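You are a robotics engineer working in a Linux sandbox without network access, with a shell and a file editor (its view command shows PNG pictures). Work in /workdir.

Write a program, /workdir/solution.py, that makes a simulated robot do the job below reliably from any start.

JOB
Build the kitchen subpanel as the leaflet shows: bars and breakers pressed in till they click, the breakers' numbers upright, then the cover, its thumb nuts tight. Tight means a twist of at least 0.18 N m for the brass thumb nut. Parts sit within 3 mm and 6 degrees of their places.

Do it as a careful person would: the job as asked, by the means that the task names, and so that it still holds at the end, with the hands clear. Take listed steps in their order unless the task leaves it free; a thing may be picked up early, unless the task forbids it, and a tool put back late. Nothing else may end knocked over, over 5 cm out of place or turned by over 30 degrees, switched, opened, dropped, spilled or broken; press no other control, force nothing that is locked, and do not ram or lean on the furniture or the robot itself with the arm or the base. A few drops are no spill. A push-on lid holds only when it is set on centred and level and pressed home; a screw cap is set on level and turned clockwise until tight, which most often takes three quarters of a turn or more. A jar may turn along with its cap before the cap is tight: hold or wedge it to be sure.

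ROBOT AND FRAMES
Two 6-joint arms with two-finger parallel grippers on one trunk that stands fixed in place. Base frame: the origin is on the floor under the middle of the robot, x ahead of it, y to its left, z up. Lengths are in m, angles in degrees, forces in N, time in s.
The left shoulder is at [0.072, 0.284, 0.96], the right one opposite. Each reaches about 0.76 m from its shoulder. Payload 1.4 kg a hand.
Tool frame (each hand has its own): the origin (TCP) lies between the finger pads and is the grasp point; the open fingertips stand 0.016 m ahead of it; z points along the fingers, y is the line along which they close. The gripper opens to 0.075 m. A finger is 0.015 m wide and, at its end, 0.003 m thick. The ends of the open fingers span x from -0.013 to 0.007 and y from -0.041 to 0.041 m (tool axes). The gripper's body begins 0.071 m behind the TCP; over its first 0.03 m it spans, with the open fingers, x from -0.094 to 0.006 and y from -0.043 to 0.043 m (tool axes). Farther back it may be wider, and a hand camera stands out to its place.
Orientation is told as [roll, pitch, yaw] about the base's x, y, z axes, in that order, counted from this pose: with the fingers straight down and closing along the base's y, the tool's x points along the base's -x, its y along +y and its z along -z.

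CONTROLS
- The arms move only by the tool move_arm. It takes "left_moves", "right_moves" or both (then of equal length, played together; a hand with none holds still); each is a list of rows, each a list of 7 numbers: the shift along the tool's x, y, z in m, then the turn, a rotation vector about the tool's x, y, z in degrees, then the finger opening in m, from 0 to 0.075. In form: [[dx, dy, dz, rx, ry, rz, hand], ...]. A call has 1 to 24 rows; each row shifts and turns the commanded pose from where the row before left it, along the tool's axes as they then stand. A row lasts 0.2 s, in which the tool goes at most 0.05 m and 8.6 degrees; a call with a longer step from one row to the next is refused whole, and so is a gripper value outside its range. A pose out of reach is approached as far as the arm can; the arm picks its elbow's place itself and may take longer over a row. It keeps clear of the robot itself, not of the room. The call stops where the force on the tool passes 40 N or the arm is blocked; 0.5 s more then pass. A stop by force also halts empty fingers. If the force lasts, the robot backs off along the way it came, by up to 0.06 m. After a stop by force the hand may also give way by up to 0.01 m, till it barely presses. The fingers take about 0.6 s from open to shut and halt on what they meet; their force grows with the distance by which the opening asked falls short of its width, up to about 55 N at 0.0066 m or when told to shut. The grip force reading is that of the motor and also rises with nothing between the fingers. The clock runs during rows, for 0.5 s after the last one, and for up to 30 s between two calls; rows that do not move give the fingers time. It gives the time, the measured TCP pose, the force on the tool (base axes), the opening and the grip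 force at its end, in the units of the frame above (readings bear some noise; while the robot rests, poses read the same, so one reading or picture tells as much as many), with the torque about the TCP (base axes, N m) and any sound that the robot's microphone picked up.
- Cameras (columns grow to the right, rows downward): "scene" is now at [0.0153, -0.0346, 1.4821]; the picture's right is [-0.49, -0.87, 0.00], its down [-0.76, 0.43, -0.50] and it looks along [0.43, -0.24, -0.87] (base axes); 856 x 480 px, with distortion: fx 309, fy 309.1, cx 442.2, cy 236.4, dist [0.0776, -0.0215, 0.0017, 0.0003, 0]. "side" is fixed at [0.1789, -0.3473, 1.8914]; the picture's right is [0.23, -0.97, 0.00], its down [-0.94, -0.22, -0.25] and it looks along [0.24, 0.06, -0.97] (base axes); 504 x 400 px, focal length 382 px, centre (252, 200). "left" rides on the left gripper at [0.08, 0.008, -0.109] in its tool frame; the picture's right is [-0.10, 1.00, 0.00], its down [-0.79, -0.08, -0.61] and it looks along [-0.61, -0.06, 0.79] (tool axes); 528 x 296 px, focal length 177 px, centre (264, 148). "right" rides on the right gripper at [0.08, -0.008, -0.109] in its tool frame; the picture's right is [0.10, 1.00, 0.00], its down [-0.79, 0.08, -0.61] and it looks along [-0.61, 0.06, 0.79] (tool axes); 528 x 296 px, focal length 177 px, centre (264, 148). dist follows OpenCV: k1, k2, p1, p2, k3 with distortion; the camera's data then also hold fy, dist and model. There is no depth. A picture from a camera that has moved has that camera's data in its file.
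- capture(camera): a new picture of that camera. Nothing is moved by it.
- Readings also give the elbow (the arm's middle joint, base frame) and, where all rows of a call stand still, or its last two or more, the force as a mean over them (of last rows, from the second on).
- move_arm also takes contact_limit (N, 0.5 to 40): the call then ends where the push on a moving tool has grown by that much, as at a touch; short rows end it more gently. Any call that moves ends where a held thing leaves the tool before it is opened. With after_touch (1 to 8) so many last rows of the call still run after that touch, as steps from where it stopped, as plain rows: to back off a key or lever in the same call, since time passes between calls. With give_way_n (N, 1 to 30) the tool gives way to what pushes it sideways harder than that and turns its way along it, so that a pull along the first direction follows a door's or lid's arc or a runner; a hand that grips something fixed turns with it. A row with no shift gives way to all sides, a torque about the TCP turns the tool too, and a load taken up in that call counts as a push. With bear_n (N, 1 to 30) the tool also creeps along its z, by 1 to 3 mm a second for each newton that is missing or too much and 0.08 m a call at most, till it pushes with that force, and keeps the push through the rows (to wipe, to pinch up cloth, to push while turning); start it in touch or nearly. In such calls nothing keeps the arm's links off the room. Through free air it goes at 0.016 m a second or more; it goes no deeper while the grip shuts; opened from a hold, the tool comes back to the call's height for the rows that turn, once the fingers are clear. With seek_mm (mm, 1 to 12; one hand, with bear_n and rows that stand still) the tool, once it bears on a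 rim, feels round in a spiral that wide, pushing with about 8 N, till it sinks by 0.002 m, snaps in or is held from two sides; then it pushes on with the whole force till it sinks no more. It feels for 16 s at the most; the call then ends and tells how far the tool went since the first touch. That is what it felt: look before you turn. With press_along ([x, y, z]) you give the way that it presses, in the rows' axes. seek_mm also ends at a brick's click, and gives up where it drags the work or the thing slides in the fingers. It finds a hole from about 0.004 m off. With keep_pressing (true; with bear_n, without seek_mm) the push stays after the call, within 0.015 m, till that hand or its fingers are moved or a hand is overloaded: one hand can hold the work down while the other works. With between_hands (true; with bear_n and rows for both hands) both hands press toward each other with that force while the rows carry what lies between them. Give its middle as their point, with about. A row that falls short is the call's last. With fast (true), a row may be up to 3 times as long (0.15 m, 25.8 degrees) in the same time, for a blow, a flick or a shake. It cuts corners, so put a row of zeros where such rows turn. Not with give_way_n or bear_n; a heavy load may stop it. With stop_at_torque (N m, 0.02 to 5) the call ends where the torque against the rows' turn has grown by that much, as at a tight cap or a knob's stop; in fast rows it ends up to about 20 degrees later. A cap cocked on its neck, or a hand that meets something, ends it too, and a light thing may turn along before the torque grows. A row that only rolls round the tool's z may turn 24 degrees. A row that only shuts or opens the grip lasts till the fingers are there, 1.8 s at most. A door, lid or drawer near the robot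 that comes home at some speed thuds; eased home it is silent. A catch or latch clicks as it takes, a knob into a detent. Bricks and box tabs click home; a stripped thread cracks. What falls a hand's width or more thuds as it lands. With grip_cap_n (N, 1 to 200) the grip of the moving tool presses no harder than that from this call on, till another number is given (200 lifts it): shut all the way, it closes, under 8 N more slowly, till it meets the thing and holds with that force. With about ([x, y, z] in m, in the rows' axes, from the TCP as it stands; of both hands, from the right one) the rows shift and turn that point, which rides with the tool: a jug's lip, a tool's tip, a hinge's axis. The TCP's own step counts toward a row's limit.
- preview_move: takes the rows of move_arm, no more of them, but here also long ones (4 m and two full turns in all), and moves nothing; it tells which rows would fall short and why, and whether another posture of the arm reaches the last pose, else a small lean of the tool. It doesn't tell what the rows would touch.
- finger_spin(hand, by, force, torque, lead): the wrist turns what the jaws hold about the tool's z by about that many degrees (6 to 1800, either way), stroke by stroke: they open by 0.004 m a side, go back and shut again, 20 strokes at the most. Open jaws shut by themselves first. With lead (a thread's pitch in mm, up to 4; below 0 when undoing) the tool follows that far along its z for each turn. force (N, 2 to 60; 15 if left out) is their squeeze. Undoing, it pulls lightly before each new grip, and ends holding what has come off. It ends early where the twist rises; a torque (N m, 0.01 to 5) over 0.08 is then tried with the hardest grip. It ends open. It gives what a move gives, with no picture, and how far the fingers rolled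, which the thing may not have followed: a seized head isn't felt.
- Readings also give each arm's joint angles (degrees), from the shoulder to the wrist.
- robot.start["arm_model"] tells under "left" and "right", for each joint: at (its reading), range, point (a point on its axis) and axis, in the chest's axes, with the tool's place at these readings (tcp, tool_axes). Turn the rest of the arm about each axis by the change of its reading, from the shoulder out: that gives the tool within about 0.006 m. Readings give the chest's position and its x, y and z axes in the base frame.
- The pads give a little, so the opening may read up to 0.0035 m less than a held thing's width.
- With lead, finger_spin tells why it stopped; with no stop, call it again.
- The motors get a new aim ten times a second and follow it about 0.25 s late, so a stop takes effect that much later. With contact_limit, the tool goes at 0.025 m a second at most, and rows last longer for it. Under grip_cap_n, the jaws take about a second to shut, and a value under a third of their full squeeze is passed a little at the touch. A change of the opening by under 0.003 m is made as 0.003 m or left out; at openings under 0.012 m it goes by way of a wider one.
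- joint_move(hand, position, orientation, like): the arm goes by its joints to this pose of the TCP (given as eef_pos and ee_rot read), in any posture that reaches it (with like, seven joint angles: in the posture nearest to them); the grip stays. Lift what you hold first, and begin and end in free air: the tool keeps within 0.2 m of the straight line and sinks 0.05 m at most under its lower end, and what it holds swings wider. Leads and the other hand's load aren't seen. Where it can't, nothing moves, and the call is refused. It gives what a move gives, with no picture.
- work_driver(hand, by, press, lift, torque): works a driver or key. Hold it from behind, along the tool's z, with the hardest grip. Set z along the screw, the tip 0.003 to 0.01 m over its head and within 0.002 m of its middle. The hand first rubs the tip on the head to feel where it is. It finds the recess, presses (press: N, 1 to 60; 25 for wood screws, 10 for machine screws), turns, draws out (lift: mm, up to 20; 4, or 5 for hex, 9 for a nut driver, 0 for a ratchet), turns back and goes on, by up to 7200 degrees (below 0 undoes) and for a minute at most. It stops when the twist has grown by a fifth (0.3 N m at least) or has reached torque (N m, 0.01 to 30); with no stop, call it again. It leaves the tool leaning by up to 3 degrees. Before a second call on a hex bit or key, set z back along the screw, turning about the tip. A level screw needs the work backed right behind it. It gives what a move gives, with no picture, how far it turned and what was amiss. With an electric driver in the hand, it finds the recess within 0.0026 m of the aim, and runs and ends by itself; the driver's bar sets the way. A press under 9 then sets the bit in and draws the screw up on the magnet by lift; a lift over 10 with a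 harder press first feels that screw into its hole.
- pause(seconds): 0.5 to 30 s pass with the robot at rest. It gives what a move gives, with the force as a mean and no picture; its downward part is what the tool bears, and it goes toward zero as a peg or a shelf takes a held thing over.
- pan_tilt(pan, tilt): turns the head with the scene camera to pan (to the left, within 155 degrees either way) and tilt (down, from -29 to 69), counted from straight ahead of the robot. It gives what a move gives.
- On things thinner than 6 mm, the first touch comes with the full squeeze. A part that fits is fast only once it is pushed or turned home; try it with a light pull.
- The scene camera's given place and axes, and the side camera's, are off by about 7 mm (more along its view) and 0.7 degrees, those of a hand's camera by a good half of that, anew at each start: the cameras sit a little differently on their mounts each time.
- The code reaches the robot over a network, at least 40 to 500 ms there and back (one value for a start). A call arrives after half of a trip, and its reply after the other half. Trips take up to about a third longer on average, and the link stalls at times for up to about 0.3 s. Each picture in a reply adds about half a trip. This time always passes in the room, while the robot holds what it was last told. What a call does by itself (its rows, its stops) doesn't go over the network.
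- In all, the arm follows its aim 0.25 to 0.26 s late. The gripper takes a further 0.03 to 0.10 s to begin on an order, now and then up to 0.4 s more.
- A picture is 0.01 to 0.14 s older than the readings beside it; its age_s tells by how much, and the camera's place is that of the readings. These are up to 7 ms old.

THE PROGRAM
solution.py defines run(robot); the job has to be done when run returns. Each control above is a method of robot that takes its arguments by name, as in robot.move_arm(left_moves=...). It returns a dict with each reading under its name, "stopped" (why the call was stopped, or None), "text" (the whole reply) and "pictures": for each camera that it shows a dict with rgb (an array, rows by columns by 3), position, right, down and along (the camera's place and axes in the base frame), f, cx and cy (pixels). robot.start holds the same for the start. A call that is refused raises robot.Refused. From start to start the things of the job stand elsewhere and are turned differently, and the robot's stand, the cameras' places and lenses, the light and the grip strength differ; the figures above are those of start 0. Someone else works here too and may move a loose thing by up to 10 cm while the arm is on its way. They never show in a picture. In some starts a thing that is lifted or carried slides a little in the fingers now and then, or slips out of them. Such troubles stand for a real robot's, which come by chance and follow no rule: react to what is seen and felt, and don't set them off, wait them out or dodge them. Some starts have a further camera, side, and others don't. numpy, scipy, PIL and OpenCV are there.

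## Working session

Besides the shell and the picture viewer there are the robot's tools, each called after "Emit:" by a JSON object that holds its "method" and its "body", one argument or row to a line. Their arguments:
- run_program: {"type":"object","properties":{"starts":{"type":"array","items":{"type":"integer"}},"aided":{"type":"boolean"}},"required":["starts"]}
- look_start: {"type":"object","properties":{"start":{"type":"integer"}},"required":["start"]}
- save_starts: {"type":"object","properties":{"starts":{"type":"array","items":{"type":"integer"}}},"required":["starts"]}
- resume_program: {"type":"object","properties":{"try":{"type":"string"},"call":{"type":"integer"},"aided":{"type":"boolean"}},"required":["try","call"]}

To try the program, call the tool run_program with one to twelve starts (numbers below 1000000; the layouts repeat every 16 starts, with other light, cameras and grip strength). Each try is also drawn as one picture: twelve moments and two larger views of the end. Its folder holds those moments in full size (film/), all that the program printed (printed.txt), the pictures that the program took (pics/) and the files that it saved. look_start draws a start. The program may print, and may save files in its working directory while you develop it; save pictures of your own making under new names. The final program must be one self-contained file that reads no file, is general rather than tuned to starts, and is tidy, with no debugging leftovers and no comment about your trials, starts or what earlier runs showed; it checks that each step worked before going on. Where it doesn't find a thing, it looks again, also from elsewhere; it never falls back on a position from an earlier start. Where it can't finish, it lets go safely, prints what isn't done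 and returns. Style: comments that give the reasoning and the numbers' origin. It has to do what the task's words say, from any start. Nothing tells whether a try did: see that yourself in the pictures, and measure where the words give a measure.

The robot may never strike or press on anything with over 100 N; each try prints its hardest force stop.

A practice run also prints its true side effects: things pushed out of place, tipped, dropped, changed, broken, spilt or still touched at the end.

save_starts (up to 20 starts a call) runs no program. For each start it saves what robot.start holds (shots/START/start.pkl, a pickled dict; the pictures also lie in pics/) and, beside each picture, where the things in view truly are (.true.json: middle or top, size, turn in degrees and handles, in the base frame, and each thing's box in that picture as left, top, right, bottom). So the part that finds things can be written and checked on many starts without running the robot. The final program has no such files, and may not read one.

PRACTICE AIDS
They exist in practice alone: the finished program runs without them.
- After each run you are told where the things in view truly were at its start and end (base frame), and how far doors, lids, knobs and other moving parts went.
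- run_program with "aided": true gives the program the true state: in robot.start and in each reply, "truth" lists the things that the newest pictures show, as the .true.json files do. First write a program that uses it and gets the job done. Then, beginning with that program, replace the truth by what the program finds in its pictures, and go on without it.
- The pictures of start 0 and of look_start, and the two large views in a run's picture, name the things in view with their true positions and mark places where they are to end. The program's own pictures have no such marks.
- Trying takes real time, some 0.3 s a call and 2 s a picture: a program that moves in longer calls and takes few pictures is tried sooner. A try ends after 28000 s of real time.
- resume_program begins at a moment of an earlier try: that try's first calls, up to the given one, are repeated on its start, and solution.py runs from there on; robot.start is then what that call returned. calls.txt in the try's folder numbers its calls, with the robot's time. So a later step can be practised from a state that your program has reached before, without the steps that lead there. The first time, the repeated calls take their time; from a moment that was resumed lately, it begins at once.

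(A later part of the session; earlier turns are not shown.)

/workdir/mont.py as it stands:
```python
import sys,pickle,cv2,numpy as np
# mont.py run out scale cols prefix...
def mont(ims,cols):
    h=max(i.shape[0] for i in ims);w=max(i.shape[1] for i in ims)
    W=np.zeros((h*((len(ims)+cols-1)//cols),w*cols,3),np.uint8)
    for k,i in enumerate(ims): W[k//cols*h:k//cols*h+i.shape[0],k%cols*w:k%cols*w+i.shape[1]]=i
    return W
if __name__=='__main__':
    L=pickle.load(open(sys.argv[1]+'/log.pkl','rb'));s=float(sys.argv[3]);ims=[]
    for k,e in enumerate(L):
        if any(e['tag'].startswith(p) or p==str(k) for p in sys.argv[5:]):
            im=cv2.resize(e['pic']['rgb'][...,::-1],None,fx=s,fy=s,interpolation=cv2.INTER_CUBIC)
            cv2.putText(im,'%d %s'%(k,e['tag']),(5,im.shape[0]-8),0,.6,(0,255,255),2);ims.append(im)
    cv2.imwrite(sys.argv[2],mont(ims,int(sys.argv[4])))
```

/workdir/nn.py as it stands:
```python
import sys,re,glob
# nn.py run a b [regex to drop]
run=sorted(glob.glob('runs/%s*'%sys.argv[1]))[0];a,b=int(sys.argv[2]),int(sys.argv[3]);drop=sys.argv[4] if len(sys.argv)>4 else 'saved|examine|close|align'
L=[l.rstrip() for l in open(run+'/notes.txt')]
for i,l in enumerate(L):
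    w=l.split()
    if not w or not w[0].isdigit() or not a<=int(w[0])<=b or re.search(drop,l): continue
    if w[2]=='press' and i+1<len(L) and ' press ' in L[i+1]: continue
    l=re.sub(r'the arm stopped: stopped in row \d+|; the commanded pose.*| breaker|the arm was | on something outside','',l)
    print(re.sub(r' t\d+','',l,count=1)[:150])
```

```bash
cd /workdir && cat src/kin.py src/arm.py src/cell.py
```

```text
import functools

import numpy as np
import cv2
import scipy.linalg
from scipy.spatial.transform import Rotation

rad = np.radians


def rot(axis, angle):
    """Rotation matrix (or a stack of them) about axis 0, 1 or 2."""
    angle = np.asarray(angle, float)
    R = np.zeros(angle.shape + (3, 3))
    i, j = (axis + 1) % 3, (axis + 2) % 3
    R[..., axis, axis] = 1
    R[..., i, i] = R[..., j, j] = np.cos(angle)
    R[..., j, i] = np.sin(angle)
    R[..., i, j] = -np.sin(angle)
    return R


def pose(p=(0, 0, 0), R=None):
    p = np.asarray(p, float)
    R = np.eye(3) if R is None else np.asarray(R, float)
    T = np.zeros(np.broadcast_shapes(p.shape[:-1], R.shape[:-2]) + (4, 4))
    T[..., :3, :3], T[..., :3, 3], T[..., 3, 3] = R, p, 1
    return T


def inv(T):
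    Rt = np.swapaxes(T[..., :3, :3], -1, -2)
    return pose(-(Rt @ T[..., :3, 3:])[..., 0], Rt)


def apply(T, P):
    return np.asarray(P) @ np.swapaxes(T[..., :3, :3], -1, -2) + (T[:3, 3] if T.ndim == 2 else T[..., None, :3, 3])


def expm(v):
    return cv2.Rodrigues(np.asarray(v, float))[0]


def logm(R):
    return Rotation.from_matrix(R).as_rotvec()


def twist(v):
    return pose(v[:3], expm(v[3:6]))


DOWN = np.diag([-1.0, 1.0, -1.0])
BASE = {"left": np.array([0.06, 0.3, 0.96]), "right": np.array([0.06, -0.3, 0.96])}
SHOULDER, UPPER, FORE, WRIST, HAND, CRANK = 0.02, 0.264, (0.245, 0.06), 0.074, 0.1663, 0.044
AXES = (2, 1, 1, 1, 0, 2)
LOW = rad([-148, -88, -88, -178, -88, -118])
HIGH = rad([148, 118, 85, -2, 88, 118])


def chain(hand, a):
    """Frames of the six joints and of the tool."""
    a = np.asarray(a, float)
    T, out = np.eye(4), []
    for k, p in enumerate([BASE[hand], (SHOULDER, 0, 0), (0, 0, UPPER), (FORE[0], 0, FORE[1]), (0, 0, -WRIST), (0, 0, 0)]):
        T = T @ pose(p, rot(AXES[k], a[..., k]))
        out.append(T)
    return out + [T @ pose((-CRANK, 0, -HAND), DOWN)]


def forward(hand, a):
    return chain(hand, a)[-1]


def jacobian(hand, a, point=(0, 0, 0)):
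    """The shift of a point (tool frame) and the turn, in the base's axes, per radian of each joint."""
    frames = chain(hand, a)
    tip = (frames[-1][..., :3, :3] @ np.asarray(point, float)[..., None])[..., 0] + frames[-1][..., :3, 3]
    return np.stack([np.concatenate([np.cross(F[..., :3, k], tip - F[..., :3, 3]), F[..., :3, k]], -1) for F, k in zip(frames, AXES)], -1)


def offset(A, B, point=(0, 0, 0)):
    """The shift of a point and the turn, in the base's axes, from pose A to pose B."""
    return np.r_[apply(B, point) - apply(A, point), logm(B[:3, :3] @ A[:3, :3].T)]


def inverse(hand, T):
    """Joint angles for tool poses, and the reach left over in m (below 0: out of reach)."""
    R = T[..., :3, :3] @ DOWN
    W = T[..., :3, 3] + R @ np.array([CRANK, 0, HAND]) - BASE[hand]
    a1 = np.arctan2(W[..., 1], W[..., 0])
    M = rot(2, -a1) @ R
    a5 = -np.arcsin(np.clip(M[..., 1, 2], -1, 1))
    phi = np.arctan2(M[..., 0, 2], M[..., 2, 2])
    a6 = np.arctan2(M[..., 1, 0], M[..., 1, 1])
    r = np.hypot(W[..., 0], W[..., 1]) - SHOULDER + WRIST * np.sin(phi)
    z = W[..., 2] + WRIST * np.cos(phi)
    fore, d = np.hypot(*FORE), np.hypot(r, z)
    bend = np.arccos(np.clip((d * d - UPPER ** 2 - fore ** 2) / (2 * UPPER * fore), -1, 1))
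    a2 = np.arctan2(r, z) - np.arctan2(fore * np.sin(bend), UPPER + fore * np.cos(bend))
    a3 = bend - np.arctan2(*FORE)
    return np.stack([a1, a2, a3, phi - a2 - a3, a5, a6], -1), UPPER + fore - d


def tool_pose(reply, hand):
    R = Rotation.from_euler("xyz", reply[hand + "_ee_rot"], degrees=True).as_matrix() @ DOWN
    return pose(reply[hand + "_eef_pos"], R)


def reading(reply, hand):
    """The joint angles in a reply. Angles come rounded to 0.1 degree and the place to 0.1 mm, so all are weighed together."""
    q, s = reply[hand + "_joint angles"], 1 if hand == "right" else -1
    q = rad([s * q[0], q[1], q[3] - 90, q[4] - 90, -s * (q[5] - 90), -s * q[6]])
    weights = np.repeat([rad(0.1) / 0.0001, 1], 3)
    J = jacobian(hand, q) * weights[:, None]
    return q + np.linalg.solve(J.T @ J + np.eye(6), J.T @ (offset(forward(hand, q), tool_pose(reply, hand)) * weights))
from parts import *

# Joint 1 has this much slack between motor and link.
SLACK = rad([0.15, 0, 0, 0, 0, 0])
# The joints' stiffness (N m a radian), from pressing on the bench, and how far each may jump when it breaks loose.
STIFFNESS, JUMP = np.array([85, 80, 80, 11.5, 11.5, 11]), rad([0.08, 0.3, 0.3, 0.1, 0.1, 0.1])
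SUBSETS = np.indices((2,) * 6).reshape(6, -1).T.astype(bool)


def friction(q):
    """How far friction holds each joint behind its command. That of joints 2 and 4 grows with the weight they bear."""
    fore, hand = q[1] + q[2], q[1] + q[2] + q[3]
    load = 0.98 * np.sin(q[1]) + 0.54 * np.cos(fore) + 0.13 * np.sin(fore) - 0.19 * np.sin(hand)
    return rad([0.16, 0.12 + 0.5 * abs(load), 0.38, 0.17 + 0.3 * abs(np.sin(hand)), 0.35, 0.3])


class Setback(Exception):
    """A step did not go as meant; what is held has to be put down, and the bench looked at anew."""


class Arm:
    """One arm: turns its readings into true poses, and true poses into rows of move_arm."""

    def __init__(self, robot, hand):
        self.robot, self.hand, self.mount = robot, hand, mount(hand)
        # Unknown and learnt from pictures: six joint offsets and the shift of the arm's base.
        self.bias, self.doubt = np.zeros(9), np.diag(np.r_[rad([2.0] * 6), [0.015] * 3] ** 2)
        self.fix, self.play, self.clicks = np.eye(4), np.zeros(6), 0
        self.load = 0.0  # the opening at which the fingers hold something
        self.wound = np.zeros(6)  # what the command has been moved on by without the tool following
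        self.read = self.aim = reading(robot.start, hand)
        self.take(robot.start)
        self.opening = min(self.width, 0.075)

    def take(self, reply):
        read = reading(reply, self.hand)
        self.play = np.clip(self.play + read - self.read, -SLACK, SLACK)
        self.read, self.reply, self.width = read, reply, reply[self.hand + "_gripper_width"]
        self.force = np.array(reply.get(self.hand + "_mean force", reply[self.hand + "_ft_force"]))

    def joints(self):
        return self.read - self.play + self.bias[:6]

    def place(self, joints):
        return self.fix @ pose(self.bias[6:]) @ forward(self.hand, joints)

    def tool(self):
        return self.place(self.joints())

    def solve(self, T):
        return inverse(self.hand, inv(self.fix @ pose(self.bias[6:])) @ T)

    def picture(self):
        cam = Camera(self.robot, self.hand)
        cam.T = self.tool() @ self.mount
        hide_gripper(cam, self.mount, self.width)
        return cam

    def learn(self, eye, spread):
        """Kalman update of the bias from a camera pose that a picture of the box gave."""
        def expected(bias):
            return pose(bias[6:]) @ forward(self.hand, self.read - self.play + bias[:6]) @ self.mount

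        def gap(A, B):
            return np.r_[(inv(A) @ B)[:3, 3], logm(A[:3, :3].T @ B[:3, :3])]

        T = expected(self.bias)
        J = np.array([gap(T, expected(self.bias + 1e-5 * e)) / 1e-5 for e in np.eye(9)]).T
        # What constant offsets don't explain: about 1 mm and 0.2 degrees.
        S = J @ self.doubt @ J.T + spread + np.diag(np.r_[[0.001] * 3, rad([0.2] * 3)] ** 2)
        K = self.doubt @ J.T @ np.linalg.inv(S)
        self.bias, self.doubt = self.bias + K @ gap(T, eye), self.doubt - K @ S @ K.T

    def believe(self, eye):
        """Takes a camera pose seen in a picture as the truth for the moves close by."""
        self.fix = eye @ inv(self.tool() @ self.mount) @ self.fix

    def rows(self, joints, shift, turn):
        """How many rows of this shift (m) and turn (degrees) each step between the joint angles takes."""
        T = forward(self.hand, joints)
        D = inv(T[:-1]) @ T[1:]
        return np.maximum(np.linalg.norm(D[:, :3, 3], axis=1) / shift, np.linalg.norm(logm(D[:, :3, :3]), axis=1) / rad(turn))

    def follow(self, joints, speed=0.2, touch=False, bend=0.0):
        """Runs through true joint angles at this speed (m/s) at most; with touch, the way may end against something."""
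        way = np.array([self.joints()] + list(joints))
        fine = np.concatenate([way[:1]] + [np.linspace(a, b, 25)[1:] for a, b in zip(way, way[1:])])
        rows = np.r_[0, np.cumsum(self.rows(fine, 0.2 * speed, 7.5) + 1e-9)]
        marks = np.linspace(0, rows[-1], int(rows[-1]) + 2)
        way = np.stack([np.interp(marks, rows, column) for column in fine.T], 1)
        # Each moving joint is led by its friction and slack; one that is to stay keeps its command, if that is in bounds.
        lead, aims, band = np.zeros(6), [self.aim], friction(self.read)
        for k in range(1, len(way)):
            step = way[min(k + 1, len(way) - 1)] - way[k - 1]
            lead = np.where(np.abs(step) > rad(0.06), np.sign(step), lead)
            stay = self.read + np.clip(self.aim - self.read, -band, band) + way[k] - way[0]
            aims.append(bend + np.where(lead == 0, stay, way[k] - self.bias[:6] + lead * (friction(way[k]) + SLACK)))
        self.drive(aims, lead, touch)
        self.wound = np.zeros(6)

    def drive(self, aims, lead, touch=False):
        """Runs the aims, and then works out where the command stands: it drifts by about 0.3 mm per root of mm moved."""
        before = self.read
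        self.command(aims)
        band, moved = friction(self.read), self.read - before
        # In free air each joint is inside its friction band, and one that has moved as it was led is near the edge.
        lag = np.clip(aims[-1] - self.read, -band, band)
        lag += 0.6 * (moved * lead > rad(0.12)) * (lead * band - lag)
        self.aim = aims[-1] if touch else self.read + lag
        self.wound = self.wound + aims[-1] - self.aim

    def command(self, aims, shift=0.048):
        """Sends joint aims as rows, split to stay within this shift and within what move_arm takes (0.05 m, 8.6 degrees)."""
        pieces = self.rows(np.array(aims), shift, 8.3).astype(int) + 1
        T = forward(self.hand, np.concatenate([aims[:1]] + [np.linspace(a, b, n + 1)[1:] for a, b, n in zip(aims, aims[1:], pieces)]))
        self.send([[*D[:3, 3], *np.degrees(logm(D[:3, :3])), self.opening] for D in inv(T[:-1]) @ T[1:]])

    def send(self, moves, **options):
        for k in range(0, len(moves), 24):
            self.take(self.robot.move_arm(**{self.hand + "_moves": np.array(moves[k:k + 24], float).tolist()}, **options))
            self.clicks += "snap" in str(self.reply.get("heard"))
            if self.reply["stopped"]:
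                self.aim = self.read
                raise Setback("the arm stopped: " + self.reply["stopped"])
            if self.width < self.load - 0.004:
                raise Setback("the fingers lost their hold")

    def line(self, *poses, speed=0.1, touch=False, bend=0.0):
        """Moves the tool along straight lines through true poses."""
        steps, start = [], self.tool()
        for T in poses:
            shift, turn = T[:3, 3] - start[:3, 3], logm(start[:3, :3].T @ T[:3, :3])
            n = int(max(np.linalg.norm(shift) / 0.01, np.linalg.norm(turn) / rad(4))) + 1
            steps += [pose(start[:3, 3] + shift * k / n, start[:3, :3] @ expm(turn * k / n)) for k in range(1, n + 1)]
            start = T
        self.follow(self.solve(np.array(steps))[0], speed, touch, bend)

    def nudge(self, J, want):
        """One short move by want, to which the joints add J per radian. Returns what it was expected to bring.

        Turning a joint round takes its command through the friction band, and that way adds drift. So of all subsets
        of the joints the one with the least expected miss moves."""
        band, shifts, best = friction(self.read), jacobian(self.hand, self.read)[:3], (np.inf,)
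        for subset in SUBSETS[1:]:
            A = J * subset
            step = np.linalg.solve(A.T @ A + 1e-4 * np.eye(6), A.T @ want)
            lead = np.sign(step) * subset
            extra = subset * (lead * (band + SLACK) - self.play - self.aim + self.read)
            cost = ((J @ step - want) ** 2).sum() + 2e-4 * min(np.linalg.norm(shifts @ (step + extra)), 0.02)
            cost += ((0.2 * J * extra) ** 2 + (A * JUMP) ** 2).sum()
            if cost < best[0]:
                best = cost, step, extra, lead
        self.drive(np.linspace(self.aim, self.aim + best[1] + best[2], 3), best[3])
        return J @ best[1]

    def settle(self, T, within, about, height=0.25, turn=0.04, tries=4):
        """Short moves till a point of the tool is where it would be at T. Returns the miss that is left.

        Joint 2 has by far the most friction, so a miss along its arc counts only by the factor height, a turn by turn."""
        J, weights = jacobian(self.hand, self.joints(), about), np.diag([1, 1, height, turn, turn, turn])
        weights[:2, 2] = -J[:2, 1] / J[2, 1]
        if tries and np.linalg.norm(weights @ offset(self.tool(), T, about)) > 0.008:
            self.line(T)
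        miss = weights @ offset(self.tool(), T, about)
        for _ in range(tries):
            if np.linalg.norm(miss) < within:
                break
            before, expected = miss, self.nudge(weights @ J, miss)
            miss = weights @ offset(self.tool(), T, about)
            if (before - miss) @ expected > 0.35 * expected @ expected:
                self.wound = np.zeros(6)
            elif (np.abs(self.wound) > 2 * friction(self.read) + rad(0.3)).any():
                # More than friction holds the arm back: it touches something.
                self.aim = self.aim + self.wound
                self.relax()
                break
        return np.linalg.norm(miss)

    def over(self, T, height, about):
        """The pose from which joint 2 alone lowers a point of the tool by this height to where it is at T."""
        joints = self.solve(T)[0]
        joints[1] += height / jacobian(self.hand, joints, about)[2, 1]
        return self.place(joints)

    def bend(self, force, about):
        """How far the command has to lie beyond the joints for a point of the tool to bear with this force."""
        return np.asarray(force, float) @ jacobian(self.hand, self.joints(), about)[:3] / STIFFNESS

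    def lower(self, T, about):
        """Sinks by joint 2 alone, with 0.5 N to spare, till a point of the tool is as low as at T. Returns the readings due."""
        joints, aim = self.read.copy(), self.aim.copy()
        joints[1] += offset(self.tool(), T, about)[2] / jacobian(self.hand, self.joints(), about)[2, 1]
        aim[1] = joints[1] + friction(joints)[1] + self.bend((0, 0, -0.5), about)[1]
        self.command([self.aim, aim, aim], 0.005)
        self.aim = aim
        return joints

    def push(self, force, about, joints, speed=0.05):
        """Sets the command off from these joint readings so that the soft joints bear on a point of the tool with a force."""
        aim = joints + self.bend(force, about) + friction(joints) * np.eye(6)[1]
        self.command([self.aim, aim, aim, aim], 0.2 * speed)
        self.aim = aim

    def relax(self):
        """Takes the command back to where the tool is, so that it doesn't spring when it comes free."""
        band = friction(self.read) / 2
        self.drive([self.aim, self.read + np.clip(self.aim - self.read, -band, band)], np.zeros(6), True)
        self.wound = np.zeros(6)

    def grip(self, opening, **options):
        self.opening, self.load = float(np.clip(opening, 0, 0.075)), 0.0
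        self.send([[0] * 6 + [self.opening]], **options)
from colours import *
from devlog import *  #dev


class Thing:
    """A part: its pose T (None: not known), whether a close look bore that out, and whether it is fitted."""

    def __init__(self, name, T=None):
        self.name, self.T, self.sure, self.home = name, T, False, False

    kind = property(lambda self: KINDS[self.name])
    shape = property(lambda self: self.kind.shape)
    middle = property(lambda self: apply(self.T, self.kind.middle))


def planar(T, shift, turn, tip=0.0):
    """Prior spread (columns of a twist in T's axes) of a thing that rests on a level face."""
    R = T[:3, :3].T
    return np.block([[R * (shift, shift, tip * 0.03), np.zeros((3, 3))], [np.zeros((3, 3)), R * (tip, tip, turn)]])


def diagonal(*roots):
    return scipy.linalg.block_diag(*roots)


def loose(shift, turn):
    return np.diag([shift] * 3 + [rad(turn)] * 3)


class Cell:
    """The robot, what is known of the bench, and the moves and looks that all steps are made of."""

    def __init__(self, robot):
        self.robot, self.box, self.things, self.bench_colours = robot, None, [], {}
        self.arms = [Arm(robot, "left"), Arm(robot, "right")]
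        # The thing in a hand, and the tool's pose in that thing's frame: as last seen, and as it was gripped.
        self.held = self.grasp = self.anchor = None
        self.phantoms = []  # where a closer look showed that a thing is not

    foot = property(lambda self: inv(self.grasp)[:3, 3])
    clicks = property(lambda self: sum(arm.clicks for arm in self.arms))

    def solids(self, *without):
        top = [block("bench", (1000 * BENCH_FRONT, 250), 950, (-50, 0))]
        return [(top, self.box), (BOX_SOLID, self.box), (TRUNK, np.eye(4))] + [([b], self.box) for b in FURNISHINGS] + [
            (t.kind.blocks, t.T) for t in self.things if t.T is not None and t is not self.held and t not in without]

    def balls(self, arm):
        balls = hand_balls(arm.width)
        if self.held:
            load = skin(self.held.shape)
            balls = np.r_[balls, np.c_[apply(inv(self.grasp), load[:, :3]), load[:, 3]]]
        return balls

    def park(self, arm):
        goal = rad([65 if arm.hand == "left" else -65, -10, 10, -8, 0, 0])
        if np.abs(arm.joints() - goal).max() > rad(10):
            if self.box is None:
                arm.follow([np.r_[arm.joints()[0], goal[1:]], goal])
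            else:
                self.travel(arm, goal)

    def travel(self, arm, goal):
        """Goes to these joint angles, with the other arm out of the way."""
        if abs(goal[0] - rad(65 if arm.hand == "left" else -65)) > 1e-9:
            self.park(self.arms[1 - self.arms.index(arm)])
        arm.fix = np.eye(4)
        way = route(arm, goal, self.solids(), self.balls(arm))
        if way is None:
            raise Setback("no clear way for the arm")
        arm.follow(way)

    def viewpoint(self, arm, target, eye, roll=None, room=0.029):
        """Joint angles that bring the camera near the eye point, with the target above the fingers in its picture."""
        rng = np.random.default_rng(0)
        eyes = eye + rng.normal(size=(6000, 3)) * rng.uniform(0, 0.12, (6000, 1))
        sight = target - eyes
        sight /= np.linalg.norm(sight, axis=1, keepdims=True)
        right = np.cross(rng.normal(size=sight.shape), sight)
        right /= np.linalg.norm(right, axis=1, keepdims=True)
        T = pose(eyes, np.stack([right, np.cross(sight, right), sight], -1) @ rot(0, rad(-21))) @ inv(arm.mount)
        joints, spare = arm.solve(T)
        cost = np.linalg.norm(eyes - eye, axis=1) + 0.03 * strain(joints, spare) + 0.01 * np.abs(joints[:, 4])
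        cost += 0.01 * np.abs(joints[:, 5]) if roll is None else 0.05 * np.abs(joints[:, 5] - roll)
        order = np.argsort(cost)[:min(300, np.isfinite(cost).sum())]
        balls = self.balls(arm)
        clear = order[clearance(apply(T[order], balls[:, :3]), balls[:, 3], self.solids() + self.unseen()) > room]
        return joints[clear[0]] if len(clear) else None

    def unseen(self):
        """Till all things are found, the whole bench counts as covered to the height of the tallest."""
        known = self.things and all(t.T is not None for t in self.things)
        return [] if known else [([block("bench", 250, 950, (0, 105))], self.box)]

    def scene(self, cam=None, arm=None):
        """All placed things as (shape, pose), the box first, and the Things that go with them."""
        if self.held and arm:
            self.held.T = cam.T @ inv(arm.mount) @ inv(self.grasp)
        placed = [t for t in self.things if t.T is not None and (arm or t is not self.held)]
        return [(BOX, self.box)] + [(t.shape, t.T) for t in placed], [None] + placed

    def locate(self, arm, cam, shift=0.003, turn=0.5):
        """Corrects the camera's pose by the box and what is fixed in it, if enough of that shows."""
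        shapes, things = self.scene(cam, arm)
        guess = cam.T
        fit = Fit(cam, shapes, [k for k, t in enumerate(things) if t is None or t.home], [], loose(shift, turn), BENCH)
        self.last_locate = (fit.count, fit.share[0], fit.x * 1e3)  #dev
        if fit.count < 150 or fit.share[0] < 0.4:
            cam.T = guess
            return None
        arm.learn(cam.T, fit.spread)
        arm.believe(cam.T)
        return fit

    def calibrate(self, arm):
        """Four views of the box from different postures give the camera's mount and the joints' offsets."""
        side, views = 1 if arm.hand == "left" else -1, []
        for dx, dy, height, roll in ((-0.15, 0.1, 0.32, 0), (-0.05, 0.15, 0.27, 70), (-0.2, 0, 0.24, -60), (0, 0.05, 0.29, 0)):
            joints = self.viewpoint(arm, apply(self.box, (0, 0, 0.03)), apply(self.box, (dx, side * dy, height)), side * rad(roll))
            if joints is not None:
                self.travel(arm, joints)
                views.append((arm.picture(), arm.read, arm.play))
        arm.mount = true_mount(arm.hand, [v[0] for v in views], arm.width)
        for k, (cam, arm.read, arm.play) in enumerate(views):
            arm.fix = np.eye(4)
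            cam.T = arm.tool() @ arm.mount
            hide_gripper(cam, arm.mount, arm.width)
            self.locate(arm, cam, *((0.015, 2.5) if k == 0 else (0.007, 1.2)))
        return [v[0] for v in views]

    def refit(self, arm, cam, thing, shift=0.004, turn=4, tip=0.0):
        """Refines the pose of a resting thing in a picture. Returns the share of its edges that were found."""
        shapes, things = self.scene(cam, arm)
        k = things.index(thing)
        fit = Fit(cam, shapes, [k], [k], diagonal(np.zeros((6, 0)), planar(thing.T, shift, rad(turn), rad(tip))), BENCH)
        thing.T = fit.things[k][1]
        return fit
```

```bash
cd /workdir && cat src/search.py src/plan.py src/devlog.py src/tap.py
```

```text
from cell import *

BENCH_TOP = [block("bench", (1000 * BENCH_FRONT, 215), (-660, 600), (-1, 0))]


def head_picture(cell, pan):
    for arm in cell.arms:
        cell.park(arm)
    cell.robot.pan_tilt(pan=float(pan), tilt=52)
    cam = Camera(cell.robot, "scene")
    for arm in cell.arms:
        joints = chain(arm.hand, arm.joints())
        links = np.concatenate([np.linspace(a[:3, 3], b[:3, 3], 5) for a, b in zip(joints, joints[1:])])
        cover_up(cam.hidden, cam, [([block("body", 60, 60, 60)], pose(p)) for p in links])
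    return cam


def find_box(cell):
    """Finds the box by its copper and its edges. Its pose as the head camera gives it anchors all that follows."""
    look, rng = Look(BOX, "copper"), np.random.default_rng(0)
    for pan in (-5, -30, 20, -15, 10):
        cam = head_picture(cell, pan)
        P = cam.on_plane(np.stack(np.meshgrid(np.arange(cam.w), np.arange(cam.h)), -1), BENCH)
        cam.free = (1 - cam.hidden) * (np.abs(P[..., 0] - 0.58) < 0.33) * (np.abs(P[..., 1]) < 0.75)
        # Wherever the robot stands, the strip 0.4 to 0.64 m ahead of it is mostly bare bench.
        weigh_colours(cam, bench_colour(cam.image[(np.abs(P[..., 0] - 0.52) < 0.12) & (np.abs(P[..., 1]) < 0.9)]))
        seeds = look.seeds([cam], [np.eye(4)], 12000, rng)
        seeds = seeds[seeds[:, 0, 0] > 0.85]
        if len(seeds):
            rough = look.climb([cam], seeds, rng)[0][0]
            root = diagonal(np.zeros((6, 0)), np.diag([0.008, 0.008, 0.004, 0.003, 0.003, 0.04]))
            fit = max((Fit(cam, [(BOX, pose(shift) @ rough)], [0], [0], root, BENCH)
                       for shift in ((0, 0, 0), (0, 0.012, 0), (0, -0.012, 0), (-0.008, 0, 0))), key=lambda f: f.share[0])
            if fit.share[0] > 0.45:
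                T = fit.things[0][1]
                cell.box = pose((*T[:2, 3], BENCH), rot(2, logm(T[:3, :3])[2]))
                cam.T = cell.box @ inv(T) @ cam.T
                return cam
    return None


def head_view(cell, turn):
    """A picture from the head, turned by so many degrees from the box, with the camera's pose corrected by the box."""
    cam = head_picture(cell, np.degrees(np.arctan2(cell.box[1, 3], cell.box[0, 3])) + turn)
    shapes, things = cell.scene()
    Fit(cam, shapes, [k for k, t in enumerate(things) if t is None or t.home], [], loose(0.005, 0.5), BENCH)
    return cam


def hand_view(cell, arm, target, eye):
    """A picture from a hand; target and eye are in the box's frame."""
    joints = cell.viewpoint(arm, apply(cell.box, target), apply(cell.box, eye))
    if joints is None:
        return []
    cell.travel(arm, joints)
    cam = arm.picture()
    cell.locate(arm, cam)
    return [cam]


def claim(cell, cam, *without):
    """Frees those pixels of a picture for the search that show bench top, or parts other than those known."""
    first = cam.bench is None
    if first:
        cam.bench = cover_up(np.zeros_like(cam.hidden), cam, [(BENCH_TOP, cell.box)]) * (1 - cam.hidden)
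        cam.bench *= 1 - cover_up(np.zeros_like(cam.hidden), cam, [(FURNISHINGS + [block("steel", 103, 153, (0, RIM))], cell.box)])
    known = [([(lo - 0.002, hi + 0.002) for lo, hi, *_ in t.kind.blocks], t.T) for t in cell.things if t.T is not None and t not in without and t is not cell.held]
    cam.free = cam.bench * (1 - cover_up(np.zeros_like(cam.hidden), cam, known))
    if first:
        # A picture with little bench in it goes by the last one of its camera that had enough.
        if cam.free.sum() > 6000:
            cell.bench_colours[cam.name] = bench_colour(cam.image[cam.free > 0])
        weigh_colours(cam, cell.bench_colours.get(cam.name, COLOURS[0, 0]))


def detect(cell, cams, thing, near=None, within=0.15):
    """The best-supported resting poses for a thing among the unclaimed pixels, the best first."""
    look, rng = look_of(thing.name), np.random.default_rng(0)
    for cam in cams:
        claim(cell, cam, thing)
    seeds = look.seeds(cams, thing.kind.rests, 3000, rng)
    if near is not None:
        seeds = seeds[np.linalg.norm(apply(seeds, look.middle[None])[:, 0] - near, axis=1) < within]
    # No thing stands inside another: its core, 8 mm in from each face, has to be clear of them all.
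    core = look.middle + np.maximum(thing.kind.size / 2 - 0.008, 0) * (np.indices((3, 3, 3)).reshape(3, -1).T - 1)
    seeds = seeds[clearance(apply(seeds, core), np.zeros(len(core)), cell.solids(thing)[1:]) > 0]
    if near is None:
        for name, middle in cell.phantoms:
            seeds = seeds[(name != thing.name) | (np.linalg.norm(apply(seeds, look.middle[None])[:, 0] - middle, axis=1) > 0.025)]
    if not len(seeds):
        return []
    poses, scores, agreements = look.climb(cams, seeds, rng)
    return list(poses[(agreements > 0.2) & (scores > 0.6 * scores[0])])


def weigh_poses(cell, arm, cam, thing, poses):
    """Draws the scene pixel by pixel with the thing at each pose.

    Returns per pose: by how much it beats the scene without the thing, per pixel of it, and the number of those pixels."""
    shapes, things = cell.scene(cam, arm)
    mask = cover_up(np.zeros_like(cam.hidden), cam, [([(thing.shape.low, thing.shape.high)], T) for T in poses]) * (1 - cam.hidden)
    step = int(mask.sum() / 4000) + 1
    v, u = np.argwhere(mask)[::step].T
    eye, rays = cam.T[:3, 3], cam.rays(np.c_[u, v])
    behind, paint, up, _ = cast(eye, rays, [s for s, t in zip(shapes, things) if t is not thing], BENCH)
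    # Bench in deep shade looks like a side of it.
    without, rows = np.maximum(cam.odds[v, u, 2 * paint + (up < 0.5)], np.where(paint == 0, cam.odds[v, u, 1], -1)), []
    for T in poses:
        dist, paint, up, which = cast(eye, rays, [(thing.shape, T)], BENCH)
        front = (which == 0) & (dist < behind)
        rows.append((step * (cam.odds[v, u, 2 * paint + (up < 0.5)] - without)[front].sum(), step * front.sum()))
    return np.array(rows, float).T


def examine(cell, arm, cam, thing, reach=0.02):
    """Sets a thing's pose by a close picture, trying it also the other way round. Returns whether it is there."""
    claim(cell, cam, thing)
    old = thing.T
    poses = [old] + ([] if thing.sure else detect(cell, [cam], thing, thing.middle, reach)[:3])
    found = []
    for T in poses:
        for flip in (0, np.pi) if "breaker" in thing.name and not thing.sure else (0,):
            thing.T = T @ pose((0, 0, 0), rot(2, flip))
            fit = cell.refit(arm, cam, thing)
            found.append((thing.T, fit.share.max()))
    gains, areas = weigh_poses(cell, arm, cam, thing, [T for T, _ in found])
    shares = np.array([share for _, share in found])
    k = (gains / (areas.max() + 1) + shares).argmax()
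    note("examine", thing.name, fmt(gains / (areas + 1), 2), fmt(areas[k], 0), fmt(shares, 2), k, fmt(six(inv(old) @ found[k][0]), 0))  #dev
    show(cell, cam, [found[k][0]], thing)  #dev
    thing.sure = areas[k] > 150 and shares[k] > 0.3 and gains[k] / areas[k] + 2 * shares[k] > 1.1
    thing.T = found[k][0] if thing.sure else old
    return thing.sure


def refit_held(cell, arm, cam):
    """Finds the held thing's pose in the fingers. Between flat pads it can slide two ways and turn about the closing axis."""
    thing, rng, tool, cell.grasp = cell.held, np.random.default_rng(0), cam.T @ inv(arm.mount), cell.anchor
    shapes, things = cell.scene(cam, arm)
    k = things.index(thing)
    claim(cell, cam)
    cam.free = 1 - cam.hidden
    slides = pose(PAD + rng.normal(size=(3000, 3)) * (0.015, 0, 0.015), rot(1, rng.normal(size=3000) * 0.08)) @ pose(-PAD)
    slides = tool @ slides @ inv(cell.anchor)
    rough = foremost(slides, look_of(thing.name).score([cam], slides)[0], 3, 0.006)
    # Blur makes a thing look nearer or farther, so along the line of sight a picture hardly outweighs the pose at the grip.
    ray = (cam.T[:3, 3] - thing.middle) @ thing.T[:3, :3]
    priors = [(thing.T, 0.0015 * (np.eye(3) - 0.65 * np.outer(ray, ray) / (ray @ ray)), 3)] + [(T, 0.003 * np.eye(3), 4) for T in rough]
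    poses, shares = [], []
    for T, slide, doubt in priors:
        grasp, shapes[k] = inv(T) @ tool, (thing.shape, T)
        turn = grasp[:3, :3] * rad([0.7, doubt, 0.7])
        root = np.block([[slide @ grasp[:3, :3] * (1, 0.25, 1), np.cross(apply(grasp, PAD), turn.T).T], [np.zeros((3, 3)), turn]])
        fit = Fit(cam, shapes, [k], [k], diagonal(np.zeros((6, 0)), root), BENCH)
        poses.append(fit.things[k][1]), shares.append(fit.share[k])
    gains, areas = weigh_poses(cell, arm, cam, thing, poses)
    turns = np.linalg.norm(logm((inv(thing.T) @ poses)[:, :3, :3]), axis=1)
    merits = gains / (areas.max() + 1) + shares - 2 * turns ** 2 - 0.1 * (np.arange(len(poses)) > 0)
    best = merits.argmax()
    cell.last_held = (merits, np.array(shares), [inv(tool) @ T for T in poses], best)  #dev
    cell.grasp = inv(poses[best]) @ tool
    if best:
        cell.anchor = cell.grasp
    return shares[best]


def survey_views(cell):
    """Pictures of the whole bench, in sets, each from other places than the one before."""
    left, right = cell.arms
    for shift in (0, 0.06, -0.05):
        cams = [head_view(cell, -18 + 250 * shift)]
        for arm, spots in ((left, ((0.14, 0.05), (-0.17, 0))), (right, ((0.14, -0.1), (0.08, -0.33), (-0.12, -0.42), (-0.16, -0.2)))):
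            for x, y in spots:
                cams += hand_view(cell, arm, (x, y + shift, 0), (x - 0.03, y + 2 * shift, 0.26))
        yield cams


def find_missing(cell, cams):
    for thing in cell.things:
        if thing.T is None:
            thing.T, thing.sure = next(iter(detect(cell, cams, thing)), None), False
    return all(thing.T is not None for thing in cell.things)


def survey(cell, cams=()):
    """Looks over the bench till all things are found."""
    cams = list(cams)
    for more in survey_views(cell):
        cams += more
        if find_missing(cell, cams):
            break


def look_again(cell, arm, thing, centre):
    """Finds a thing that is not where it was: first from above that place, then over the whole bench."""
    thing.T, cams, (x, y, _) = None, [], apply(inv(cell.box), centre)
    for dx, dy in ((-0.05, 0), (-0.08, 0.1), (-0.08, -0.1)):
        cams += hand_view(cell, arm, (x, y, 0), (x + dx, y + dy, 0.27))
        if len(cams) > 1 and find_missing(cell, cams):
            return
    survey(cell, cams)
from search import *


def lookout(T):
    """Where the tool waits, and its camera looks, before it goes to the grasp T."""
    return up(back(T, 0.03), 0.025)


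def crowding(gap):
    """A cost for little room: none from 5 mm on, and no go under 1 mm, the arm's usual error."""
    return np.where(gap > 0.001, 3 * np.maximum(1 - gap / 0.005, 0) ** 2, np.inf)


def free_spots(cell, thing, count=16):
    """Places on the bench, well apart, with room to put the thing down and a hand near enough."""
    grid = np.stack(np.meshgrid(np.arange(BENCH_FRONT + 0.06, 0.1, 0.012), np.arange(-0.56, 0.44, 0.012), 0.012), -1).reshape(-1, 3)
    P = apply(cell.box, grid)
    flat = [([(lo - (0.0, 0.0, 0.0), hi) for lo, hi in [(np.min([b[0] for b in blocks], 0), np.max([b[1] for b in blocks], 0))]], T)
            for blocks, T in cell.solids(thing)[1:]]
    room = clearance(P[:, None], np.zeros(1), flat, 0.12) - np.hypot(*np.sort(thing.kind.size)[1:]) / 2
    reach = np.min([np.linalg.norm(P[:, :2] - base[:2], axis=1) for base in BASE.values()], 0)
    score = np.where((room > 0.004) & (reach < 0.56), np.minimum(room, 0.06) - 0.02 * np.abs(grid[:, 1]), -np.inf)
    spots = []
    while len(spots) < count and np.isfinite(score.max()):
        k = score.argmax()
        spots.append((*P[k, :2], BENCH, room[k]))
        score[np.linalg.norm(P - P[k], axis=1) < 0.075] = -np.inf
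    return np.array(spots).reshape(-1, 4)


def plan(cell, thing, goals, fees, without=()):
    """The cheapest way to bring a thing to one of the goal poses, with stops on the bench to take it anew.

    Returns the cost and the steps, each (arm, grasp number, pose to take it at, pose to leave it at)."""
    kind, solids = thing.kind, cell.solids(thing, *without)
    spots, yaws = free_spots(cell, thing), pose((0, 0, 0), rot(2, rad(np.arange(0, 360, 30))))
    stops = (pose(spots[:, :3])[:, None, None] @ yaws[:, None] @ kind.rests).reshape(-1, 4, 4)
    tolls = (0.5 * np.maximum(1 - spots[:, 3] / 0.02, 0)[:, None, None] + np.zeros((len(yaws), 1)) + kind.fees).ravel()
    starts = thing.T @ kind.turns
    poses, first, last = np.concatenate([starts, stops, goals]), len(starts), len(starts) + len(stops)
    usable = np.concatenate([np.ones((first, len(kind.tools)), bool),
                             np.tile([kind.above_bench(T, kind.tools, kind.widths) for T in kind.rests], (len(spots) * len(yaws), 1)),
                             np.tile(kind.final, (len(goals), 1))])
    cost, (p, g) = np.full((2,) + usable.shape, np.inf, np.float32), np.nonzero(usable)
    for a, arm in enumerate(cell.arms):
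        tools = poses[p] @ kind.tools[g]
        cost[a, p, g] = strain(*arm.solve(tools)) + kind.risks[g] / 2 + 0.3 * (1 + tools[:, 2, 2])

    def check(p):
        """Adds what takes long to work out, and so is worked out only for poses that a plan wants."""
        g = np.nonzero(np.isfinite(cost[:, p]).any(0))[0]
        if len(g):
            tools, openings = poses[p] @ kind.tools[g], np.minimum(kind.widths[g] + 0.008, 0.075)
            gap = np.minimum(hand_gap(tools, openings, solids[1:]), hand_gap(lookout(tools), openings, solids) - 0.004)
            gap = np.minimum(gap, hand_gap(tools, openings, solids[:1]) + 0.002)
            for a, arm in enumerate(cell.arms):
                links = clearance(link_balls(arm, arm.solve(tools)[0]), np.full(5, 0.04), solids)
                cost[a, p, g] += crowding(np.minimum(gap, links)) + 0.2 * strain(*arm.solve(lookout(tools)))

    checked = set()
    while True:
        # What it costs from each pose on, by going back from the goals; each pick costs 1.5.
        togo = [np.r_[np.full(last, np.inf), fees].astype(np.float32)]
        for _ in range(4):
            held = (cost + togo[-1][:, None]).min(1, keepdims=True)
            togo.append(np.r_[((cost + held).min((0, 2)) + 1.5)[:last] + np.r_[np.zeros(first), tolls], fees].astype(np.float32))
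        p, steps = togo[-1][:first].argmin(), []
        total, wanted = togo[-1][p], {p}
        if not np.isfinite(total):
            return total, None
        while p < last:
            ahead = cost + togo[-2 - len(steps)][:, None]
            a, g = np.unravel_index((cost[:, p] + ahead.min(1)).argmin(), cost[:, p].shape)
            order = np.argsort(ahead[a, :, g])[:6]
            steps.append((cell.arms[a], g, poses[p], poses[order[0]]))
            p = order[0]
            wanted |= {p} if p in checked else set(order)
        if wanted <= checked:
            return total, steps
        for p in (wanted | set(range(first)) | set(range(last, len(poses)))) - checked:
            check(p)
            checked.add(p)


def seat(x, y, z):
    return pose(np.array([x, y, z]) / 1000)


def blade(k):
    return seat(0, (4.5 - k) * PITCH, TRAY_FLOOR)


# The leaflet's steps 2 to 8: each part and its seat in the box's frame. Blades count from the left.
LEAFLET = ([("ground bar", seat(*POCKETS[0][:2], POCKET_FLOOR))] + [("neutral bar", seat(x, y, POCKET_FLOOR)) for x, y, _ in POCKETS[1:]]
           + [("green breaker", blade(3.5))] + [("red breaker", blade(k)) for k in (0, 5, 6)]
           + [("blue breaker", blade(k)) for k in (1, 7, 9)] + [("white breaker", blade(k)) for k in (2, 8)]
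           + [("cover", seat(0, 0, RIM))] + [("thumb nut", seat(x, y, RIM + 2)) for x, y in STUDS])


def goals_for(name, S):
    """The poses in which a part may be let go over its seat S, and a fee for each."""
    kind = KINDS[name]
    if "bar" in name:
        # Beyond the upright hand's reach a bar goes in tilted on its near edge; under 31 degrees it falls onto its foot.
        tilts, edge = np.arange(0, 25, 4), pose((-0.007, 0, 0))
        poses = S @ edge @ pose((0, 0, 0), rot(1, -rad(tilts))) @ inv(edge)
        return (poses[:, None] @ kind.turns).reshape(-1, 4, 4), np.repeat((tilts / 12) ** 2, 2)
    return up(S, 0.014 if "breaker" in name else 0.002) @ kind.turns, np.zeros(len(kind.turns))
"""Development only: notes and marked-up pictures."""
from colours import *
import os
class D: robot=None;n=0;f=None
def six(T): return np.r_[T[:3,3]*1e3,np.degrees(logm(T[:3,:3]))]
def fmt(v,n=1): return '['+' '.join('%.*f'%(n,x) for x in np.ravel(v))+']'
def mmd(v): return fmt(np.asarray(v)*[1e3,1e3,1e3,57.3,57.3,57.3])
def note(*a,loud=False):
    s='%d t%.0f '%(D.robot.n,D.robot.last['t']) if D.robot else ''
    s+=' '.join(map(str,a))
    if D.robot is None or loud: print(s,flush=True)
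    if D.robot:
        D.f=D.f or open('notes.txt','w');D.f.write(s+'\n');D.f.flush()
def truly(C,thing,T):
    """truth minus belief (mm), box-relative, for the nearest true thing of that kind in the last picture"""
    tr=getattr(D.robot,'truth',None) if D.robot else None
    if not tr: return ''
    bx=TRUEBOX(C);m=apply(bx@inv(C.box)@T,thing.kind.middle)
    c=[np.array(t['middle'])-m for t in tr if thing.name.split()[0] in t['name'] and 'middle' in t]
    return 'T'+fmt(min(c,key=np.linalg.norm)*1e3) if c else ''
def TRUEBOX(C): return pose((.55,0,.73)) if np.linalg.norm(C.box[:2,3]-(.55,0))<.017 else C.box
def show(cell,cam,poses=(),thing=None,arm=None):
    if D.robot is None: return
    shapes=[(BOX,cell.box)]+[(t.shape,t.T) for t in cell.things if t.T is not None and t is not thing]+[(thing.shape,T) for T in poses]
    e=Edges(cam,shapes,range(len(shapes)),BENCH)
    im=cv2.resize(cam.rgb[:240,:,::-1] if cam.name!='scene' else cam.rgb[...,::-1],None,fx=2,fy=2,interpolation=cv2.INTER_CUBIC);im=(255*(im/255.)**.7).astype('uint8')
    for u,w in zip(e.uv,e.which): cv2.circle(im,tuple(((u+.5)*16-4).round().astype(int)),5,(255,0,255) if w>=len(shapes)-len(poses) else (0,255,0),-1,cv2.LINE_AA,3)
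    cv2.putText(im,str(D.robot.n),(5,im.shape[0]-8),0,.7,(0,255,255),2)
    os.makedirs('m',exist_ok=True);cv2.imwrite('m/%d.jpg'%D.robot.n,im)
def save(C,name):
    import pickle
    r=C.robot;C.robot=None
    for a in C.arms: a.robot=None
    os.makedirs('c',exist_ok=True);pickle.dump(C,open('c/%d.cell'%r.n,'wb'));note('saved',name)
    C.robot=r
    for a in C.arms: a.robot=r
def restore(robot,run,n):
    import pickle
    C=pickle.load(open('/workdir/runs/%s/c/%d.cell'%(run,n),'rb'));C.robot=robot;robot.n=n
    for a in C.arms: a.robot=robot;a.wound=np.zeros(6)
    return C
def restof(k,T): return 'USSEEX'[int(np.argmax(k.rests[:,2,:3]@T[2,:3]))]
def desc(t,steps):
    k=t.kind;o=restof(k,t.T)+fmt(t.middle[:2]*1e3,0)
    for a,g,A,B in steps:
        lean=lambda T:np.degrees(np.arccos(-(T@k.tools[g])[2,2]))
        o+='-%s%s%.0f/%.0f-%s'%(a.hand[0],'xyz'[np.abs(k.tools[g][:3,1]).argmax()],lean(A),lean(B),restof(k,B))
    return o
"""Development only: records calls and pictures."""
import pickle,zlib,time
import numpy as np
class Tap:
    def __init__(s,r):
        s.r=r;s.start=r.start;s.Refused=r.Refused;s.last=r.start;s.f=open('log.pk','wb');s.tag='';s.truth=None;s.n=0;s.t0=time.time()
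    def note(s,**kw):
        pickle.dump(dict(kw,n=s.n),s.f);s.f.flush()
    def __getattr__(s,name):
        def call(**kw):
            r=getattr(s.r,name)(**kw);s.n+=1
            if name=='capture':
                s.truth=r.get('truth')
                s.note(call=name,cam=kw['camera'],tag=s.tag,pic=r['pictures'][kw['camera']],truth=r.get('truth'),last=s.slim)
            else:
                s.slim={k:v for k,v in r.items() if k not in('pictures','truth')};s.last=r
                s.note(call=name,tag=s.tag,kw=kw,r=s.slim)
            return r
        return call
```

```bash
cd /workdir && python nn.py 026 0 200 'saved|examine|close' | cut -c1-230
```

```text
39 plan ground bar 7.9 S[348 -26]-rz50/40-E-rx60/36-U
47 gripped [-3.4 0.7 2.0 -0.4 -0.3 -0.5] w 23.2 of 23.0, open 43 [0 0 20]
51 watch [10.2 -8.7 16.2 -3.1 -2.8 0.3] held 0.83 [0.9 -0.4 -6.4 -0.1 -0.4 -0.4] slid 0 0.00
55 down [-0.4 2.5 -2.0 0.8 0.8 -0.2] [-0.5 2.6 -2.3 0.8 0.8 -0.2] [-0.4 2.4 -1.8 0.8 0.8 -0.2]
57 plan ground bar 5.5 E[362 -526]-rx60/36-U
66 gripped [-0.3 0.6 0.6 -0.8 -0.9 0.3] w 13.6 of 14.0, open 34 [0 0 40]
69 watch [2.1 -2.1 14.1 -8.8 -2.0 -2.4] held 0.92 [-7.0 -0.0 0.1 -0.0 7.4 0.1] slid 1224 0.61
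74 watch [1.0 2.6 9.3 1.7 -0.2 0.7] held 0.91 [0.4 -0.1 0.2 -0.1 -1.1 0.0]  1357 0.63
77 watch [0.9 2.6 8.9 1.5 0.0 0.7] held 0.91 [0.4 -0.1 0.2 -0.1 -1.1 0.0]  1357 0.64
81 watch [1.2 2.6 9.0 1.5 -0.9 0.7] held 0.91 [0.4 -0.0 0.2 -0.0 -1.2 -0.0]  1349 0.63
85 watch [2.8 2.5 9.8 1.9 -1.7 -0.0] held 0.91 [0.4 -0.0 0.2 0.0 -1.1 -0.0]  1347 0.63
89 watch [3.2 2.3 9.5 1.6 -1.8 0.1] held 0.91 [0.3 -0.1 0.2 -0.0 -1.1 -0.0]  1333 0.64
92 down [6.7 3.2 19.2 1.8 -2.6 0.0] [6.6 2.2 17.4 1.4 -2.5 -0.1] [7.0 2.5 20.1 1.5 -2.9 0.1]
93 watch [6.9 3.2 20.7 1.6 -2.9 0.1] held 0.91 [0.4 -0.1 0.2 -0.0 -1.1 -0.0]  1306 0.62
98 watch [3.0 2.0 5.4 0.0 -0.7 -0.2] held 0.89 [0.4 -0.0 0.2 0.0 -1.1 -0.0]  1290 0.63
101 watch [3.1 2.1 5.5 -0.0 -0.8 -0.2] held 0.90 [0.4 -0.0 0.2 0.0 -1.2 -0.0]  1288 0.64
105 watch [2.6 2.0 5.3 -0.2 -0.7 -0.3] held 0.90 [0.4 -0.0 0.2 0.0 -1.1 -0.0]  1299 0.64
108 watch [2.9 2.2 5.0 -0.2 -1.0 -0.3] held 0.91 [0.4 -0.0 0.2 0.0 -1.1 -0.0]  1257 0.63
111 watch [2.9 2.2 4.7 -0.3 -1.1 -0.3] held 0.90 [0.4 -0.0 0.2 0.0 -1.1 -0.0]  1257 0.64
114 down [6.3 3.2 15.0 -0.2 -1.7 -0.4] [5.8 2.6 13.2 -0.6 -1.7 -0.4] [6.4 3.1 15.7 -0.6 -1.6 -0.3]
115 watch [6.5 3.1 15.5 -0.5 -1.5 -0.2] held 0.90 [0.4 -0.0 0.2 -0.0 -1.2 -0.0]  1245 0.65
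119 watch [2.0 2.3 5.9 0.2 -0.8 0.0] held 0.90 [0.4 -0.0 0.2 0.0 -1.2 -0.0]  1300 0.64
123 watch [2.6 2.4 6.1 0.3 -0.9 -0.2] held 0.90 [0.4 -0.0 0.2 0.0 -1.2 -0.0]  1296 0.65
127 watch [2.1 2.2 6.5 0.3 -1.0 -0.1] held 0.91 [0.4 -0.0 0.2 0.0 -1.1 -0.0]  1309 0.62
131 watch [1.5 2.0 6.6 0.2 -0.8 -0.1] held 0.90 [0.4 -0.0 0.2 0.0 -1.1 -0.1]  1314 0.63
135 watch [2.3 2.4 6.5 0.5 -1.1 -0.2] held 0.89 [0.4 -0.0 0.2 0.0 -1.2 -0.1]  1297 0.63
138 down [5.8 3.7 17.8 1.0 -2.0 -0.2] [5.0 2.9 16.0 0.6 -1.9 -0.2] [6.1 3.7 19.7 1.1 -3.1 -0.1]
139 watch [6.2 3.7 19.2 1.1 -2.9 -0.1] held 0.91 [0.4 -0.0 0.2 0.0 -1.1 -0.1]  1282 0.62
143 watch [1.6 2.4 6.8 0.6 -0.6 0.1] held 0.92 [0.4 -0.0 0.2 0.0 -1.1 -0.1]  1324 0.64
147 watch [0.0 1.3 7.9 0.2 1.2 0.3] held 0.90 [0.4 -0.0 0.2 0.0 -1.1 -0.1]  1349 0.64
150 watch [0.4 1.2 8.0 0.1 1.2 0.2] held 0.92 [0.4 -0.0 0.2 0.0 -1.1 -0.1]  1353 0.65
153 watch [-1.0 0.9 7.8 0.0 1.5 0.8] held 0.90 [0.4 -0.0 0.2 0.0 -1.1 -0.1]  1355 0.65
156 watch [-0.2 0.8 8.4 0.3 1.7 0.7] held 0.90 [0.4 -0.0 0.2 0.0 -1.1 -0.1]  1366 0.66
159 down [4.5 3.1 17.5 0.9 0.9 0.8] [3.9 2.2 15.6 0.3 1.5 0.9] [4.2 3.1 17.9 0.5 1.7 1.1]
160 watch [3.9 3.3 18.1 0.6 1.7 1.1] held 0.92 [0.4 -0.1 0.2 0.0 -1.2 -0.1]  1363 0.66
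163 fingertip cost 8.0
167 seated [-4.3 -0.2 -2.5 -0.5 0.3 -1.3] 0.45 left lean 38
173 press 11.0 [0.12 -0.07 -1.00] [5.3 -0.5 -9.0] [-0.6 1.8 7.8] None [-0.2 4.3 2.4 7.2 -1.3 0.2]
174 blocked
175 fingertip cost 8.1
178 seated [-3.3 -1.1 -1.3 0.6 -0.9 -1.2] 0.30 left lean 38
187 press 10.5 [0.12 -0.07 -1.00] [5.6 -1.4 -9.2] [-3.2 1.9 8.0] None [-0.0 4.2 2.1 7.1 -0.5 0.3]
188 blocked
189 0 ground bar FAILED
```

```bash
cd /workdir && ls runs/026_start12 runs/026_start12/film runs/026_start12/m | head -80; cat mm.py; python mm.py 026 3 0.6 69 74 93 160 167 178
```

```text
runs/026_start12:
c
calls.txt
film
film.png
log.pk
m
notes.txt
pics
printed.txt
solution.py

runs/026_start12/film:
00_93s.png
01_105s.png
02_112s.png
03_126s.png
04_140s.png
05_158s.png
06_167s.png
07_187s.png
08_208s.png
09_237s.png
10_250s.png
11_266s.png

runs/026_start12/m:
101.jpg
105.jpg
108.jpg
111.jpg
115.jpg
119.jpg
123.jpg
127.jpg
131.jpg
135.jpg
139.jpg
143.jpg
147.jpg
150.jpg
153.jpg
156.jpg
160.jpg
167.jpg
178.jpg
42.jpg
51.jpg
60.jpg
69.jpg
74.jpg
77.jpg
81.jpg
85.jpg
89.jpg
93.jpg
98.jpg
import sys,cv2,glob
from mont import mont
# mm.py run cols scale n...
run=sorted(glob.glob('runs/%s*'%sys.argv[1]))[0];s=float(sys.argv[3])
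ims=[cv2.resize(cv2.imread('%s/m/%s.jpg'%(run,n)),None,fx=s,fy=s,interpolation=cv2.INTER_AREA) for n in sys.argv[4:]]
cv2.imwrite('v/a.png',mont(ims,int(sys.argv[2])))
```

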